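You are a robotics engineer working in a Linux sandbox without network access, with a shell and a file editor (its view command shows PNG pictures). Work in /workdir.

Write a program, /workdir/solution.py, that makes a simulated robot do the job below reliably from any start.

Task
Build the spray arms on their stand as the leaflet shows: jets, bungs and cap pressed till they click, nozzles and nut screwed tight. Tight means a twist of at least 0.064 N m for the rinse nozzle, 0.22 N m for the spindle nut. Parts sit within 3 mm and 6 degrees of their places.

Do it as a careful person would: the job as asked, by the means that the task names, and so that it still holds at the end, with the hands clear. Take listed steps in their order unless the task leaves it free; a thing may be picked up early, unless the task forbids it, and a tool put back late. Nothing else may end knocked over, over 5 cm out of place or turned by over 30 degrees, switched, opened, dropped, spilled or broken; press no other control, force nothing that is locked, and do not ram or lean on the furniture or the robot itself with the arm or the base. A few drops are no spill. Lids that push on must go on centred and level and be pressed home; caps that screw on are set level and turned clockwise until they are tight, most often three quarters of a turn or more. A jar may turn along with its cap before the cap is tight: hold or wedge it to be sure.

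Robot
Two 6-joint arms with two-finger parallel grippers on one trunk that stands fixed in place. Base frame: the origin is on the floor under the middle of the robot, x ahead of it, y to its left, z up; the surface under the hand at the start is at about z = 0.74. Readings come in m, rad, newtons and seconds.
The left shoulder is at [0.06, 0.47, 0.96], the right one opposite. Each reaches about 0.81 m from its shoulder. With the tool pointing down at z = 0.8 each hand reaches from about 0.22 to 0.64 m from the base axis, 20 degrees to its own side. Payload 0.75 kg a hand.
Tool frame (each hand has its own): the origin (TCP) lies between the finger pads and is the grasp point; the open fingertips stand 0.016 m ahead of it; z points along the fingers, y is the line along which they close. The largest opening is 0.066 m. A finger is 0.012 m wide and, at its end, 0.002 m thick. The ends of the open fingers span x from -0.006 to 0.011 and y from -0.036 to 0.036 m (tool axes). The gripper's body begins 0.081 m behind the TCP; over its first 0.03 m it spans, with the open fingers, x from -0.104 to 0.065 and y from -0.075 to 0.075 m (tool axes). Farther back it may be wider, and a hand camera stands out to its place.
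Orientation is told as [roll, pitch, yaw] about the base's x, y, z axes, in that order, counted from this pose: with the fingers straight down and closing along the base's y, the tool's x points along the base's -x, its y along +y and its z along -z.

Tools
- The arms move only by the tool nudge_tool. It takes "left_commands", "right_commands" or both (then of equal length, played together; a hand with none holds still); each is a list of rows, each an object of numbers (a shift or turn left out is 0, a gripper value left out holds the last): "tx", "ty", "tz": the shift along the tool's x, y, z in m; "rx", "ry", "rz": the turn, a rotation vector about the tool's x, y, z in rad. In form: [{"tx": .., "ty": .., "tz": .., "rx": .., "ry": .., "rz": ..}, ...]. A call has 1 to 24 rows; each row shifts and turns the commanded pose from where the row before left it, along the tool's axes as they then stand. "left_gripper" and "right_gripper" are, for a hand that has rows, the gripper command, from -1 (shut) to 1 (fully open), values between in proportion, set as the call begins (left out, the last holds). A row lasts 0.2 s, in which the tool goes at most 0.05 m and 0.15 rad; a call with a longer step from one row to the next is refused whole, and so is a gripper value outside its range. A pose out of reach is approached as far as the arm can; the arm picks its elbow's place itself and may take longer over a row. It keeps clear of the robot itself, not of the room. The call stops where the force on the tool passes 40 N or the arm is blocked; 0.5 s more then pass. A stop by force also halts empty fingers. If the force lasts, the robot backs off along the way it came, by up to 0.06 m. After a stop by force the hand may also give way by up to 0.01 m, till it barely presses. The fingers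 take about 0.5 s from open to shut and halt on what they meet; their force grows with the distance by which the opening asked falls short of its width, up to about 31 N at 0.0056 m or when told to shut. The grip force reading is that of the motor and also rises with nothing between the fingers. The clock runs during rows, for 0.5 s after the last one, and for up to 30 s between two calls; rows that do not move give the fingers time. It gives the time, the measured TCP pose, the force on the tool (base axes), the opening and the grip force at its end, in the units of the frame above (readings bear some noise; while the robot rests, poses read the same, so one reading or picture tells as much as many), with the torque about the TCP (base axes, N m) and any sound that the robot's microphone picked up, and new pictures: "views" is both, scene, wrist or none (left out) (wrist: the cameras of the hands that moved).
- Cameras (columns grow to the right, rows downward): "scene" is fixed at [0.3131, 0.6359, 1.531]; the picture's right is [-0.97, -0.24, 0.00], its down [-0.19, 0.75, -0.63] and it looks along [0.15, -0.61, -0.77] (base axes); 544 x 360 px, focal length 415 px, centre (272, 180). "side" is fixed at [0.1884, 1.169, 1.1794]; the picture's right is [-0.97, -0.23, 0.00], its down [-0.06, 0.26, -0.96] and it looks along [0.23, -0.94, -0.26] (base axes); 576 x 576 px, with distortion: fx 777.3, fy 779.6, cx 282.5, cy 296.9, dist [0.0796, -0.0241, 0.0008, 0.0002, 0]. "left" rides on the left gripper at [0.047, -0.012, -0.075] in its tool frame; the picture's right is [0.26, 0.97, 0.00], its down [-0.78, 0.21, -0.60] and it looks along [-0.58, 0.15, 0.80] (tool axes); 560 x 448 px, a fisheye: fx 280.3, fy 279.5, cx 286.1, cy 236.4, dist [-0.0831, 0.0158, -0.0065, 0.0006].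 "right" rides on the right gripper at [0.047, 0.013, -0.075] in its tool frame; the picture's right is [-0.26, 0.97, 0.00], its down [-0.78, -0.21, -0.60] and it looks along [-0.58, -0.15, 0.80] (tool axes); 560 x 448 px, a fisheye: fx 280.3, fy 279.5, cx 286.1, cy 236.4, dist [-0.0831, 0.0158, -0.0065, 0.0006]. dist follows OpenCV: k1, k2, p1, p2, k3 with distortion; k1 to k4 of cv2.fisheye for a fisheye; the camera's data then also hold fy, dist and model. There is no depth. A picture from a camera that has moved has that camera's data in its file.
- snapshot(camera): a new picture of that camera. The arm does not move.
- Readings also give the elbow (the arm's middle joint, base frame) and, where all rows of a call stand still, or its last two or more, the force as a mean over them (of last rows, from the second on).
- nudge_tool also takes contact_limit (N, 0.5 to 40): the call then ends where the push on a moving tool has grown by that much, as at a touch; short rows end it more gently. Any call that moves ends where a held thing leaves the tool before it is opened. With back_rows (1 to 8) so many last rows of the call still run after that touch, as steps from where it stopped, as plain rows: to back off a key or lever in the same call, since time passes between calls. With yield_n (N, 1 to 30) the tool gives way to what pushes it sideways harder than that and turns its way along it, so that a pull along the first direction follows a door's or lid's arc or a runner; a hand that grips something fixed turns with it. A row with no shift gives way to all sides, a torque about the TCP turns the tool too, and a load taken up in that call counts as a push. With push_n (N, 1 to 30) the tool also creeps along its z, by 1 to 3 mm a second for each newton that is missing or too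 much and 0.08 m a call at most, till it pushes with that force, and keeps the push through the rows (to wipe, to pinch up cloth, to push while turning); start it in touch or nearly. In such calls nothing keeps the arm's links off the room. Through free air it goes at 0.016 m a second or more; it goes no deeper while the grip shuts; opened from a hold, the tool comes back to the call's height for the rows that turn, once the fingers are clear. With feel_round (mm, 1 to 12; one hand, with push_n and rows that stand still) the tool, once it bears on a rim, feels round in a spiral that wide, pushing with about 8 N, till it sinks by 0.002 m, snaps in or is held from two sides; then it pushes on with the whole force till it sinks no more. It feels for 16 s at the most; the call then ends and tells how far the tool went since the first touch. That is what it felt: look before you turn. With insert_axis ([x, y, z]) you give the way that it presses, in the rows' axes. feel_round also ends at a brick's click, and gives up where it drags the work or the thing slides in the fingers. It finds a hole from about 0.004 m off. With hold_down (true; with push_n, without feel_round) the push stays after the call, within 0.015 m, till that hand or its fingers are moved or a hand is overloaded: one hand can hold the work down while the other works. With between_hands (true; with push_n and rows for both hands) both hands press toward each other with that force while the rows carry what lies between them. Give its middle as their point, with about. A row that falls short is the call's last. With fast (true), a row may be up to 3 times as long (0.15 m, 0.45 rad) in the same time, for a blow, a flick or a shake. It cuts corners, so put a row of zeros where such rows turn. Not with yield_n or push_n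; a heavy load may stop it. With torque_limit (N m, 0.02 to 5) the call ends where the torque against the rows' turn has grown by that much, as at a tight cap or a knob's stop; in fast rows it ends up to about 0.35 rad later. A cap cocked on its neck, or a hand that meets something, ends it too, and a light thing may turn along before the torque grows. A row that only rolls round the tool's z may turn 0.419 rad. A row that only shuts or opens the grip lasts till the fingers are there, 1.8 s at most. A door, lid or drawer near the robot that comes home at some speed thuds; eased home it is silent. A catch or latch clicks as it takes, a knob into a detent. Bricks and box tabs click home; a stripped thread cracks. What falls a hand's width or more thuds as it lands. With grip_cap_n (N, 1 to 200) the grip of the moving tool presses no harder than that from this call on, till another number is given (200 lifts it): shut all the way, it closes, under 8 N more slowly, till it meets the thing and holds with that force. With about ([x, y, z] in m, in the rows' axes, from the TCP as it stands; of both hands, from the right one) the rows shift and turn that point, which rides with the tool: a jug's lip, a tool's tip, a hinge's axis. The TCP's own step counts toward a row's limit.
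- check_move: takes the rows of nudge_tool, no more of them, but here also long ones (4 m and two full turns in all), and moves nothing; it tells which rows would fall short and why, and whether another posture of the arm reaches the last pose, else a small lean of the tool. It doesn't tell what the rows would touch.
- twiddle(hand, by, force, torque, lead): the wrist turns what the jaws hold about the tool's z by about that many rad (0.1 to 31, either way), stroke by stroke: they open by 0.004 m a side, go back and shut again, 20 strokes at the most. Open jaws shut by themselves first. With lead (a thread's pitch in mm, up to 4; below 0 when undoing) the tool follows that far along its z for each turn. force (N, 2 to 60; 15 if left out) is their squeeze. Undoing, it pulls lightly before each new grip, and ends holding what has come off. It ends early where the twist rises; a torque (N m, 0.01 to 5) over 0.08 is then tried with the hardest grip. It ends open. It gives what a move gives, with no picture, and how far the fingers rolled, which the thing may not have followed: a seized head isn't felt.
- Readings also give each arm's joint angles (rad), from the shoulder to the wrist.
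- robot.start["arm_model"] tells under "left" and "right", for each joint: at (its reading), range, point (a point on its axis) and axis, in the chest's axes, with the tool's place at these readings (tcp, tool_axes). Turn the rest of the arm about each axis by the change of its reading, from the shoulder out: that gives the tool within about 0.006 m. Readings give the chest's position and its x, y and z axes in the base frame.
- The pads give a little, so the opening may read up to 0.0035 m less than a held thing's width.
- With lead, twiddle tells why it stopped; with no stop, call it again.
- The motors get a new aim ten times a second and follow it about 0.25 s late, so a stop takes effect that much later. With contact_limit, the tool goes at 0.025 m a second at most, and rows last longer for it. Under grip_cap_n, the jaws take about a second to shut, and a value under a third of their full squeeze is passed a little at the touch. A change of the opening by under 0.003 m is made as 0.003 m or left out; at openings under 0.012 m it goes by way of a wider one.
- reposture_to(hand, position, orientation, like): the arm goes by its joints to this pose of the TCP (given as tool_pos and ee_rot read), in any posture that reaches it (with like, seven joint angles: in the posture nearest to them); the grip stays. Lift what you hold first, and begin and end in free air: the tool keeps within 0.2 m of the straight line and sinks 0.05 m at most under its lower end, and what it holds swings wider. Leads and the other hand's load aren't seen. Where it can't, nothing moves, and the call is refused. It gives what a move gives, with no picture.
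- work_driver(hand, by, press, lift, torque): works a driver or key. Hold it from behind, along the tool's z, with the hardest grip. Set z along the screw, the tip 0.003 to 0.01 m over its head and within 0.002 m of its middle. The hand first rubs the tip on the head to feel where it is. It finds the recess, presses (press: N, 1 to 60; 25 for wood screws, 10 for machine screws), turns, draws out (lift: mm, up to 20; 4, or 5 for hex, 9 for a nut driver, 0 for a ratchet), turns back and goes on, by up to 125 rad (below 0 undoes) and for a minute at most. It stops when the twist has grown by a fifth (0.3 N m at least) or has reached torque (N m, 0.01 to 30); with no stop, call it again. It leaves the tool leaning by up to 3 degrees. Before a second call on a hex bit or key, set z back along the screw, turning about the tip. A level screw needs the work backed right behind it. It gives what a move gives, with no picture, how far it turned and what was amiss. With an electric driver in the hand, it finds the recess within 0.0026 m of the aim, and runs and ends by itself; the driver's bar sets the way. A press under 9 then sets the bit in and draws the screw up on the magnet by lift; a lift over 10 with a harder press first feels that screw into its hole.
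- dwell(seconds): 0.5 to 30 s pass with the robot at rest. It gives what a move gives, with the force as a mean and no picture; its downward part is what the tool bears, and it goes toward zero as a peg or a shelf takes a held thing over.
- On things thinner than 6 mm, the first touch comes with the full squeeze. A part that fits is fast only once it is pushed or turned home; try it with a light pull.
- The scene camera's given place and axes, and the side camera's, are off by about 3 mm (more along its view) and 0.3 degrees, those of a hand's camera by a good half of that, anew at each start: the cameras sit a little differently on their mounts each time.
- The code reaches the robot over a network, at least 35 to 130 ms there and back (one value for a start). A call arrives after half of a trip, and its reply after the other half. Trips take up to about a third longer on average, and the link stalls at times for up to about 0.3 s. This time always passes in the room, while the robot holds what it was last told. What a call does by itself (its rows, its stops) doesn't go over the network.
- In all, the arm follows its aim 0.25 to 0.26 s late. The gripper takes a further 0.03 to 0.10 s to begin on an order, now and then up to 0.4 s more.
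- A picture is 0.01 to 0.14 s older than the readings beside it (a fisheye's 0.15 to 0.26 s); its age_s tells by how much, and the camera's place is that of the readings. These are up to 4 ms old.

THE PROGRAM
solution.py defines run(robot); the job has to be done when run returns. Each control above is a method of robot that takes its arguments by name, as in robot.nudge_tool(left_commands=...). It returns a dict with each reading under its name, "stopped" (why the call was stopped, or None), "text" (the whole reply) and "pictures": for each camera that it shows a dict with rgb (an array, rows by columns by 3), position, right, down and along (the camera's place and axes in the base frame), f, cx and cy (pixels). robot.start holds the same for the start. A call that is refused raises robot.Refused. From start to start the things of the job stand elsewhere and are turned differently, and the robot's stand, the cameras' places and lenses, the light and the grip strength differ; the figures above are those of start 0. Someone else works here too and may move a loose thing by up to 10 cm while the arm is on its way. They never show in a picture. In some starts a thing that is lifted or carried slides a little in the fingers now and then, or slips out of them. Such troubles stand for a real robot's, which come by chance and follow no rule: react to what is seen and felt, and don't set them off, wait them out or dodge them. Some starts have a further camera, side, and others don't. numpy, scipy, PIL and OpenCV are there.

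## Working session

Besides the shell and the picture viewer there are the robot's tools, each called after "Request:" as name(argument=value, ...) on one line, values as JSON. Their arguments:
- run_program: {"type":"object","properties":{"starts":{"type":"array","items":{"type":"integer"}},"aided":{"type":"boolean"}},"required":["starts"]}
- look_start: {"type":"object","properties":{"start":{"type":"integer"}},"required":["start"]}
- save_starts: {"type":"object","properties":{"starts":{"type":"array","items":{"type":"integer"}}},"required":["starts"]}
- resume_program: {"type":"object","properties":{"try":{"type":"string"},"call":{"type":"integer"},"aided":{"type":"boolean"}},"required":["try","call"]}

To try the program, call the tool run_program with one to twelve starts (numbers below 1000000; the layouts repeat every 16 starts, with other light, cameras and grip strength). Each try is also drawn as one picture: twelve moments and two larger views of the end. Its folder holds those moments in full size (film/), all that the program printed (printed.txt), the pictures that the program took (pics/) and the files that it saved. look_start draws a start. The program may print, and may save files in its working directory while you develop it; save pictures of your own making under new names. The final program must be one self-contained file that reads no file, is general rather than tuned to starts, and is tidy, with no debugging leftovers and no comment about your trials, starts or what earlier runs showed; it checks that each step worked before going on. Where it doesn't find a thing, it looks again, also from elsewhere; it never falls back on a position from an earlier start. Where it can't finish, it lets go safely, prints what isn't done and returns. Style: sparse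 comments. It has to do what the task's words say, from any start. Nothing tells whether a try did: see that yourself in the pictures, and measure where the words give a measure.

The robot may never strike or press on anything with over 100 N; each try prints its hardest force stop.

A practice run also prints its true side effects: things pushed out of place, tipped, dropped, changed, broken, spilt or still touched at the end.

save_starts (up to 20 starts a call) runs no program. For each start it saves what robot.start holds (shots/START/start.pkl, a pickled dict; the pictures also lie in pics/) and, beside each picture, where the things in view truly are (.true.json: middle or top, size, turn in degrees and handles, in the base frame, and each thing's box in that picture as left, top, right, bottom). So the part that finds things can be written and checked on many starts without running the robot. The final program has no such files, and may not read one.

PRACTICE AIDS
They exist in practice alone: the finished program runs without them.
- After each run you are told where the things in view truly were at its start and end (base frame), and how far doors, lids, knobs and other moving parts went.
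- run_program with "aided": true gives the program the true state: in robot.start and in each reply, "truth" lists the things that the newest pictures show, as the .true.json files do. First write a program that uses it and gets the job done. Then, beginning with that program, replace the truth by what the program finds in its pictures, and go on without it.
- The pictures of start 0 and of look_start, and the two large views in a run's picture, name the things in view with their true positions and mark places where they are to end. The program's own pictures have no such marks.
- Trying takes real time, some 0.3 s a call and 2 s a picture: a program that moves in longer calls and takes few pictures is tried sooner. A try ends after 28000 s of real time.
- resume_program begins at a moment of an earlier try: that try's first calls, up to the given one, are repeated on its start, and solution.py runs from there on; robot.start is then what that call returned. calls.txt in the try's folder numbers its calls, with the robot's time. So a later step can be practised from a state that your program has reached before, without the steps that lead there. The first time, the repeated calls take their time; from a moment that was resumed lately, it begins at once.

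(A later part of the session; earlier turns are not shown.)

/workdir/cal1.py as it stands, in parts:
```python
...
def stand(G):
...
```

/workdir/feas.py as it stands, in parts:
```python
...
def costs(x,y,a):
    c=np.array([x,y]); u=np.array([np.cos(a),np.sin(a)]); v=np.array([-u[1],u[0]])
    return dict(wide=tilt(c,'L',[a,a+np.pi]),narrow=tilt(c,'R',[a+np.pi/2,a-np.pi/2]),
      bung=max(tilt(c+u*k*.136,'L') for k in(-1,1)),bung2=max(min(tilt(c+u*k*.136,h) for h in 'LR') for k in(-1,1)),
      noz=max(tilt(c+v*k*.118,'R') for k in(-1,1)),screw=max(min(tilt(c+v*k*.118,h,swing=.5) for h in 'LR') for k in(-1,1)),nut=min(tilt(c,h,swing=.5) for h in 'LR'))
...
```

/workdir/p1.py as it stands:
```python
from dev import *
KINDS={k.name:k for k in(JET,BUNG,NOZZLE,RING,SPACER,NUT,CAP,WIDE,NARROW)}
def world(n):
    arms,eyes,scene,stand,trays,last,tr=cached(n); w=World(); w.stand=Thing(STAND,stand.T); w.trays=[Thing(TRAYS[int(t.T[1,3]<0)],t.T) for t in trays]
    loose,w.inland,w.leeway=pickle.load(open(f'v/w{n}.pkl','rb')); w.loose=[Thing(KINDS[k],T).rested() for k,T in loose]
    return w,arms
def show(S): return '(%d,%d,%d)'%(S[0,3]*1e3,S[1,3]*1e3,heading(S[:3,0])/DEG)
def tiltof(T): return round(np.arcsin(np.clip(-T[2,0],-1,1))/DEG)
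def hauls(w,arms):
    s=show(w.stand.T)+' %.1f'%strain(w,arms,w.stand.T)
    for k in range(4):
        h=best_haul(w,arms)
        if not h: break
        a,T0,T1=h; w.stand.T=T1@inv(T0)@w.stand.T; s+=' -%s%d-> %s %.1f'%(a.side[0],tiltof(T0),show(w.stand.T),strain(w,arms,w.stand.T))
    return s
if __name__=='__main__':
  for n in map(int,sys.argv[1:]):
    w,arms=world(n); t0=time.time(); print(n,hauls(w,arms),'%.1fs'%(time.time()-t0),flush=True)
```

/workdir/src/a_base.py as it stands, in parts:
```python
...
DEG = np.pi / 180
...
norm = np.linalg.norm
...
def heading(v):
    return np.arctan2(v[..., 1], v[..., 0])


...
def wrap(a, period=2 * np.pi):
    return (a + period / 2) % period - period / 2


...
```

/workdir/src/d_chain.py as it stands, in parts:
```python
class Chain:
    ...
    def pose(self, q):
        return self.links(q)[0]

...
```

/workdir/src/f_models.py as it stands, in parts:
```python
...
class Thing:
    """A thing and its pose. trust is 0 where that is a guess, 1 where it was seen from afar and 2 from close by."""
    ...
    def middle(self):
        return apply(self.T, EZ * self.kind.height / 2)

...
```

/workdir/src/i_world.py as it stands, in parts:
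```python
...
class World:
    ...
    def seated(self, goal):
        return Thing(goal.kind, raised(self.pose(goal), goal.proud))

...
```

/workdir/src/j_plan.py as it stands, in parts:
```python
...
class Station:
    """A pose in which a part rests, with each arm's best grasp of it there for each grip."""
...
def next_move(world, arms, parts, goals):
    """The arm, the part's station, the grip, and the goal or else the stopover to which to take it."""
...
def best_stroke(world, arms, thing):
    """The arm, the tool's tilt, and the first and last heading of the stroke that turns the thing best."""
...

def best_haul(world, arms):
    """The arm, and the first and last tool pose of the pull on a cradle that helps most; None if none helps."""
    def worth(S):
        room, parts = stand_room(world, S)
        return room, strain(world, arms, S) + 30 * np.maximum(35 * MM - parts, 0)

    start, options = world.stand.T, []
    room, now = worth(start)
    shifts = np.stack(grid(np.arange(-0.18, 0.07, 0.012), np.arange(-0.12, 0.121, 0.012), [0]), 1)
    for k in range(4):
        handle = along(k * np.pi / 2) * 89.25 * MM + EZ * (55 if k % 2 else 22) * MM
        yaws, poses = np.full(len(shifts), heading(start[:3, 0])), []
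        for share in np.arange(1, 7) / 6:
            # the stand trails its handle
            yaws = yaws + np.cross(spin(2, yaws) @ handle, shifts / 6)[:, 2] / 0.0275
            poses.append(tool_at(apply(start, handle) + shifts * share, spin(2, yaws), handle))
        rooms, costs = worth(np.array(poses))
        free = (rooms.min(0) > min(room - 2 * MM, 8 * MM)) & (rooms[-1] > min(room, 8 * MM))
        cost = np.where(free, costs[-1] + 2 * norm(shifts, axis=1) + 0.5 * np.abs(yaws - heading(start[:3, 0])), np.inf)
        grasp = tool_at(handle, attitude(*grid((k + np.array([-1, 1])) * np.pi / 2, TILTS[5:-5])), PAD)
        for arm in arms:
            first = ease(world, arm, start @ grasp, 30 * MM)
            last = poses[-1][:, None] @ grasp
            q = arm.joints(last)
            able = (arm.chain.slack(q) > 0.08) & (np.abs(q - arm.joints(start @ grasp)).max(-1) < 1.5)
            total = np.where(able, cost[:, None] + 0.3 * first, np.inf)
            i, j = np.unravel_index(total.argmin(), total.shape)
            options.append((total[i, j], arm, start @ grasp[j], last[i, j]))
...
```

```bash
cd /workdir && python3 - <<'E'
def sub(f,a,b):
    s=open(f).read(); assert a in s,(f,a); open(f,'w').write(s.replace(a,b,1))
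sub('src/j_plan.py','''        cost = np.where(free, costs[-1] + 2 * norm(shifts, axis=1) + 0.5 * np.abs(yaws - heading(start[:3, 0])), np.inf)
''','''        free &= np.abs(wrap(yaws - first_heading, np.pi)) < 24 * DEG
        cost = np.where(free, costs[-1] + 2 * norm(shifts, axis=1) + 1.5 * np.abs(yaws - heading(start[:3, 0])), np.inf)
''')
sub('src/j_plan.py','def best_haul(world, arms):','def best_haul(world, arms, first_heading):')
sub('p1.py',"    for k in range(4):\n        h=best_haul(w,arms)","    h0=heading(w.stand.T[:3,0])\n    for k in range(4):\n        h=best_haul(w,arms,h0)")
E
cat >> p1.py <<'E'
    t0=time.time(); out=[]
    for step in w.steps:
        kind=step[0].kind; s=kind.name[:3]+':'
        for k in range(14):
            goals=[g for g in step if not g.filled]; parts=[p for p in w.loose if p.kind is kind]
            if not goals or not parts: break
            m=next_move(w,arms,parts,goals)
            if not m: s+=' STUCK'; break
            a,st,grip,dest=m; i=arms.index(a); w.loose.remove(st.thing); T=st.tools[st.choice[i,grip]]
            tag=' %s%s%d/%.1f'%(a.side[0],'L' if st.thing.lying else 'F' if st.thing.T[2,2]<0 else '',tiltof(T),st.cost[i,grip])+('e' if grip>=72 else '')
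            if isinstance(dest,Goal):
                e=Station(w,arms,Thing(kind,w.pose(dest)),dest.entry+.012); dest.filled=True; s+=tag+'>%d/%.1f'%(tiltof(e.tools[e.choice[i,grip]]),e.cost[i,grip])
                if kind.pitch:
                    b,t,y0,y1=best_stroke(w,arms,w.seated(dest)); s+='[%s t%d %.1f]'%(b.side[0],round(t/DEG),y0-y1)
            else:
                w.loose.append(dest.thing); s+=tag+'>%s(%d,%d)'%('L' if dest.thing.lying else 'U',*dest.thing.middle[:2]*1e3)
        out.append(s)
    print('    '+' '.join(out),'%.0fs'%(time.time()-t0),flush=True)
E
(python3 p1.py 0 1 2 3 4 5 6 7 > v/p_a.txt 2>&1 &) ; python3 p1.py 8 9 10 11 12 13 14 15 > v/p_b.txt 2>&1; sleep 5; cat v/p_a.txt v/p_b.txt
```

```text
0 (379,-8,88) 1.3 -r0-> (330,9,84) 0.5 1.1s
    rin: r-15/0.2>-15/0.5 wid: l0/0.1>0/0.1 jet: l0/0.1>0/0.1 l0/0.1>0/0.1 l0/0.1>0/0.2 lL45/1.9>-45/1.5 lL30/1.3>-60/2.4 lL35/2.5>-55/2.2 bun: l0/0.1>0/0.1 l20/0.3>20/0.6 spa: r0/0.1>0/0.1 nar: r0/0.4>0/0.2 noz: r0/0.1>0/0.1[l t0 5.8] r0/0.1>0/0.1[r t0 5.8] r5/0.1>5/0.2[l t0 5.8] rL-40/1.1>50/1.8[l t15 2.1] rin: r0/0.1>0/0.1 nut: r4/0.2>0/0.1[l t0 5.6] cap: r0/0.2>0/0.1 9s
1 (568,17,68) 22.6 -l-10-> (430,2,82) 2.7 1.0s
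    rin: r20/0.4>20/0.4 wid: l10/0.2>10/0.3 jet: l0/0.1>0/0.1 l0/0.1>0/0.2 l5/0.1>5/0.2 l15/0.3>15/0.5 lL45/1.7>-45/1.6 lL50/2.3>-40/1.5 bun: l10/0.3>10/0.2 l35/0.9>35/1.5 spa: r10/0.2>10/0.2 nar: r-10/0.7>-10/0.4 noz: r0/0.1>0/0.1[l t0 5.6] r0/0.1>0/0.2[l t0 5.8] r15/0.2>15/0.4[r t25 1.9] r25/0.5>25/0.7[r t35 1.6] rin: r10/0.2>10/0.2 nut: STUCK cap: r10/0.5>10/0.2 9s
2 (471,30,85) 5.4 -l0-> (339,42,84) 0.5 1.0s
    rin: r20/0.4>20/0.4 wid: l0/0.1>0/0.1 jet: l0/0.1>0/0.1 l0/0.1>0/0.1 l0/0.1>0/0.1 l0/0.1>0/0.1 lL-5/1.2e>L(376,324) lL-40/1.2>50/1.9 lL-20/7.4e>L(376,324) lL-40/1.2>50/1.9 bun: l0/0.1>0/0.1 l25/0.8>25/0.6 spa: r5/0.2>5/0.2 nar: r-5/0.4>-5/0.3 noz: r0/0.1>0/0.1[l t0 5.6] r0/0.1>0/0.2[r t0 5.8] rL30/2.5>-60/2.5[l t10 2.8] rF45/1.8>L(376,-323) rL-40/1.1>50/1.7[l t0 5.6] rin: r5/0.1>5/0.2 nut: r10/0.3>10/0.1[l t0 5.6] cap: r5/0.3>5/0.1 30s
3 (497,-65,6) 10.4 -r0-> (341,-32,-3) 0.7 0.7s
    rin: r-15/0.2>-15/0.5 wid: l5/0.1>5/0.2 jet: l0/0.1>0/0.1 l0/0.1>0/0.1 l0/0.1>0/0.2 l5/0.1>5/0.3 lL40/1.6>-50/1.8 lL45/3.4>-45/1.5 bun: l0/0.1>0/0.1 l25/0.6>25/0.7 spa: r0/0.1>0/0.1 nar: r0/0.3>0/0.1 noz: r0/0.1>0/0.1[r t0 5.6] r0/0.1>0/0.2[l t0 5.8] rL-40/1.2>50/1.8[l t0 5.6] rL35/1.2>-55/2.0[r t0 5.6] rin: r0/0.1>0/0.1 nut: r25/0.8>25/0.5[r t0 5.8] cap: r0/0.4>0/0.1 8s
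4 (480,-85,34) 5.5 -r0-> (338,-47,10) 0.6 0.8s
    rin: r-15/0.2>-15/0.5 wid: l-5/0.2>-5/0.4 jet: l0/0.1>0/0.2 l5/0.1>5/0.2 l5/0.1>5/0.2 lL40/1.9>-50/1.8 lL30/1.7>-60/2.8 lL0/0.2>L(376,380) lL-40/1.2>50/1.8 bun: l0/0.1>0/0.2 l20/0.4>20/0.6 spa: r0/0.1>0/0.1 nar: r0/0.5>0/0.1 noz: r0/0.1>0/0.1[r t0 5.8] r0/0.1>0/0.1[r t0 5.6] rL-40/1.2>50/1.7[l t0 5.6] rL-35/1.1>55/2.2[l t0 5.6] rin: r0/0.1>0/0.1 nut: r0/0.1>0/0.1[r t0 5.6] cap: r0/0.2>0/0.1 19s
5 (484,6,174) 5.6 -l0-> (352,18,174) 0.6 0.6s
    rin: r-15/0.2>-15/0.5 wid: l0/0.1>0/0.1 jet: l0/0.1>0/0.1 l0/0.1>0/0.1 l0/0.1>0/0.1 lL45/2.0>-45/1.5 lL-40/2.0>50/1.9 lL-5/0.3e>L(384,292) lL-40/1.2>50/1.9 bun: l0/0.1>0/0.1 l15/0.2>15/0.4 spa: r0/0.2>0/0.1 nar: r0/0.6>0/0.2 noz: r0/0.1>0/0.1[r t0 5.6] r0/0.1>0/0.1[r t0 5.8] rL0/0.1>L(376,-323) rL-40/1.1>50/1.7[l t0 5.8] rL5/0.2>L(400,-315) rL-40/1.1>50/1.8[l t0 5.6] rin: r5/0.1>5/0.1 nut: r5/0.3>5/0.1[l t0 5.6] cap: r0/0.3>0/0.2 25s
6 (503,-13,118) 10.4 -r0-> (392,19,99) 1.4 0.6s
    rin: r20/0.4>20/0.4 wid: l0/0.1>0/0.1 jet: l0/0.1>0/0.1 l0/0.1>0/0.1 l0/0.1>0/0.1 lL-40/1.3>50/1.9 lL0/0.2>L(384,332) lL50/1.9>-40/1.4 bun: l10/0.4>10/0.2 lL-40/1.1>50/1.9 spa: r10/0.2>10/0.2 nar: r-5/0.3>-5/0.3 noz: r0/0.1>0/0.1[l t0 5.8] r0/0.1>0/0.1[l t0 5.6] r15/0.3>15/0.4[l t5 2.8] r-25/0.5>-25/0.9[l t20 1.9] rin: r10/0.2>10/0.2 nut: r10/0.3>10/0.2[l t0 5.8] cap: r5/0.4>5/0.2 12s
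7 (471,-29,94) 6.4 -r0-> (327,-4,87) 0.6 0.5s
    rin: r-15/0.2>-15/0.5 wid: l0/0.1>0/0.1 jet: l0/0.1>0/0.1 l0/0.1>0/0.1 l0/0.1>0/0.1 l5/0.1>5/0.2 l10/0.1>10/0.3 lL0/0.2e>L(392,260) lL45/1.6>-45/1.6 bun: l0/0.1>0/0.1 l35/1.0>35/1.0 spa: r0/0.2>0/0.1 nar: r0/0.5>0/0.1 noz: r0/0.1>0/0.1[l t0 5.8] r0/0.1>0/0.1[l t0 5.6] r0/0.1>0/0.1[l t0 5.6] r10/0.2>10/0.2[r t15 2.4] rin: r0/0.1>0/0.1 nut: r15/0.3>15/0.2[l t0 5.8] cap: r0/0.2>0/0.1 17s
8 (504,71,5) 8.7 -l0-> (394,33,11) 1.0 1.1s
    rin: r20/0.4>20/0.4 wid: l0/0.1>0/0.1 jet: l0/0.1>0/0.1 l0/0.1>0/0.1 l0/0.1>0/0.2 lL-40/1.3>50/1.8 lL0/0.3e>L(384,372) lL-40/1.2>50/1.8 lF45/1.6>L(384,372) lL-40/1.2>50/1.8 bun: l0/0.1>0/0.1 l10/0.2>10/0.4 spa: r10/0.2>10/0.2 nar: r-10/1.2>-10/0.4 noz: r0/0.1>0/0.1[r t0 5.6] r0/0.2>0/0.1[r t0 5.6] rL10/0.7e>L(400,-275) rL-40/1.1>50/1.7[l t0 5.6] rL30/7.0e>L(400,-275) rL-40/1.1>50/1.8[l t0 5.6] rin: r10/0.2>10/0.2 nut: r25/1.1>25/0.4[l t0 5.8] cap: r10/0.8>10/0.2 38s
9 (501,-17,8) 7.0 -r0-> (346,-4,1) 0.5 0.9s
    rin: r-15/0.2>-15/0.5 wid: l0/0.1>0/0.1 jet: l0/0.1>0/0.1 l0/0.1>0/0.1 l0/0.1>0/0.2 l5/0.1>5/0.2 lL45/3.1>-45/1.5 lL30/4.3>-60/2.5 bun: l0/0.1>0/0.1 l15/0.3>15/0.4 spa: r0/0.1>0/0.1 nar: r0/0.6>0/0.1 noz: r0/0.1>0/0.1[r t0 5.6] r0/0.1>0/0.1[r t0 5.8] rL-40/1.3>50/1.7[l t0 5.8] rF-40/2.0>L(400,-331) rL-40/1.1>50/1.8[l t0 5.6] rin: r0/0.1>0/0.1 nut: r5/0.9>5/0.1[l t0 5.6] cap: r0/0.4>0/0.1 29s
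10 (582,-17,90) 28.3 -r20-> (426,10,84) 2.7 0.9s
    rin: r20/0.4>20/0.4 wid: l5/0.2>5/0.2 jet: l0/0.1>0/0.1 l0/0.1>0/0.1 l0/0.1>0/0.2 l10/0.2>10/0.4 lL35/1.8>-55/2.4 lL0/0.2>L(384,420) lL-40/1.2>50/2.0 bun: l0/0.1>0/0.1 l35/1.0>35/1.2 spa: r10/0.3>10/0.2 nar: r-10/1.5>-10/0.5 noz: r0/0.1>0/0.1[r t0 5.8] r5/0.1>5/0.2[l t0 5.6] rL-40/1.2>50/1.7[l t25 1.9] rL5/0.1>L(416,-331) rL-40/1.1>50/1.8[l t40 1.6] rin: r10/0.2>10/0.2 nut: r30/2.4>30/0.6[l t5 2.6] cap: r10/0.8>10/0.2 22s
11 (494,-23,93) 8.4 -r5-> (326,-25,91) 0.8 0.6s
    rin: r-15/0.2>-15/0.5 wid: l0/0.1>0/0.1 jet: l0/0.1>0/0.1 l0/0.1>0/0.1 l0/0.1>0/0.1 lL45/1.7>-45/1.5 lL50/2.2>-40/1.4 lL-15/1.3e>L(264,44) rL45/1.6>-45/1.5 bun: l0/0.1>0/0.1 lL10/0.2e>L(392,268) lL-45/1.4>45/1.9 spa: r0/0.1>0/0.1 nar: r0/0.4>0/0.1 noz: r0/0.1>0/0.1[r t0 5.8] r0/0.1>0/0.1[r t0 5.8] r-5/0.1>-5/0.1[l t0 5.8] r5/0.1>5/0.2[r t10 2.8] rin: r0/0.1>0/0.1 nut: r5/0.2>5/0.1[l t0 5.8] cap: r0/0.2>0/0.1 19s
12 (537,-30,89) 14.4 -r5-> (369,-21,88) 1.2 0.5s
    rin: r-15/0.2>-15/0.5 wid: l5/0.2>5/0.2 jet: l0/0.1>0/0.1 l0/0.1>0/0.1 l10/0.2>10/0.3 lL35/1.6>-55/2.1 lL-25/1.8e>L(384,260) lL-45/1.8>45/1.6 lL-5/3.3>L(384,260) lL50/1.9>-40/1.4 bun: l15/0.6>15/0.3 lF45/1.5>L(392,268) lL-45/1.4>45/1.8 spa: r5/0.1>5/0.1 nar: r0/0.3>0/0.1 noz: r0/0.1>0/0.1[l t0 5.6] r0/0.1>0/0.1[l t0 5.8] r5/0.1>5/0.2[r t0 5.6] r10/0.1>10/0.3[r t15 1.7] rin: r0/0.1>0/0.1 nut: r5/0.4>5/0.1[l t0 5.8] cap: r0/0.3>0/0.1 19s
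13 (515,-60,97) 10.7 -r0-> (347,-9,83) 0.6 0.9s
    rin: r-15/0.2>-15/0.5 wid: l0/0.1>0/0.1 jet: l0/0.1>0/0.1 l0/0.1>0/0.1 l0/0.1>0/0.1 l5/0.1>5/0.2 lL-35/1.4>55/2.4 lF-40/1.5>L(392,260) lL45/1.6>-45/1.6 bun: l0/0.1>0/0.1 l25/0.5>25/0.8 spa: r0/0.1>0/0.1 nar: r0/0.4>0/0.2 noz: r0/0.1>0/0.1[l t0 5.6] r0/0.1>0/0.1[l t0 5.8] r0/0.1>0/0.2[r t0 5.8] rF-40/1.3>L(376,-379) rL-40/1.1>50/1.8[r t15 2.3] rin: r0/0.1>0/0.1 nut: r0/0.1>0/0.1[l t0 5.6] cap: r0/0.3>0/0.1 31s
14 (482,-16,170) 6.4 -r15-> (338,7,170) 0.6 0.8s
    rin: r-15/0.2>-15/0.5 wid: l0/0.1>0/0.1 jet: l0/0.1>0/0.1 l0/0.1>0/0.1 l0/0.1>0/0.2 l0/0.1>0/0.1 lL-40/1.3>50/1.8 lL0/0.2e>L(400,276) lL-40/1.2>50/1.9 bun: l0/0.1>0/0.1 l15/0.3>15/0.5 spa: r0/0.1>0/0.1 nar: r0/0.4>0/0.1 noz: r0/0.1>0/0.1[r t0 5.6] r0/0.1>0/0.1[r t0 5.8] r10/0.1>10/0.2[l t0 5.6] rF45/1.6>L(376,-371) rL-40/1.1>50/1.8[l t0 5.6] rin: r0/0.1>0/0.1 nut: r5/0.1>5/0.1[l t0 5.6] cap: r0/0.3>0/0.1 34s
15 (613,-91,85) 27.3 -r10-> (433,-69,84) 4.9 1.1s
    rin: r-15/0.3>-15/0.5 wid: l-25/1.4>-25/1.0 jet: l5/0.2>5/0.2 l10/0.2>10/0.3 l15/0.5>15/0.4 lL45/3.2>-45/1.8 lL5/0.3e>L(376,4) rL45/1.6>-45/1.5 lL-20/1.1e>L(376,4) rL45/1.6>-45/1.5 bun: l-28/1.2>-35/1.0 lL5/0.3e>L(376,4) rL45/1.4>-45/1.5 spa: r5/0.2>5/0.1 nar: r0/0.6>0/0.1 noz: r0/0.1>0/0.1[r t0 5.8] r0/0.1>0/0.1[r t0 5.6] r5/0.3>5/0.2[r t5 3.5] r15/0.2>15/0.4[r t25 2.1] rin: r0/0.1>0/0.1 nut: r35/1.3>35/0.8[r t0 5.8] cap: r0/0.5>0/0.1 31s
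```

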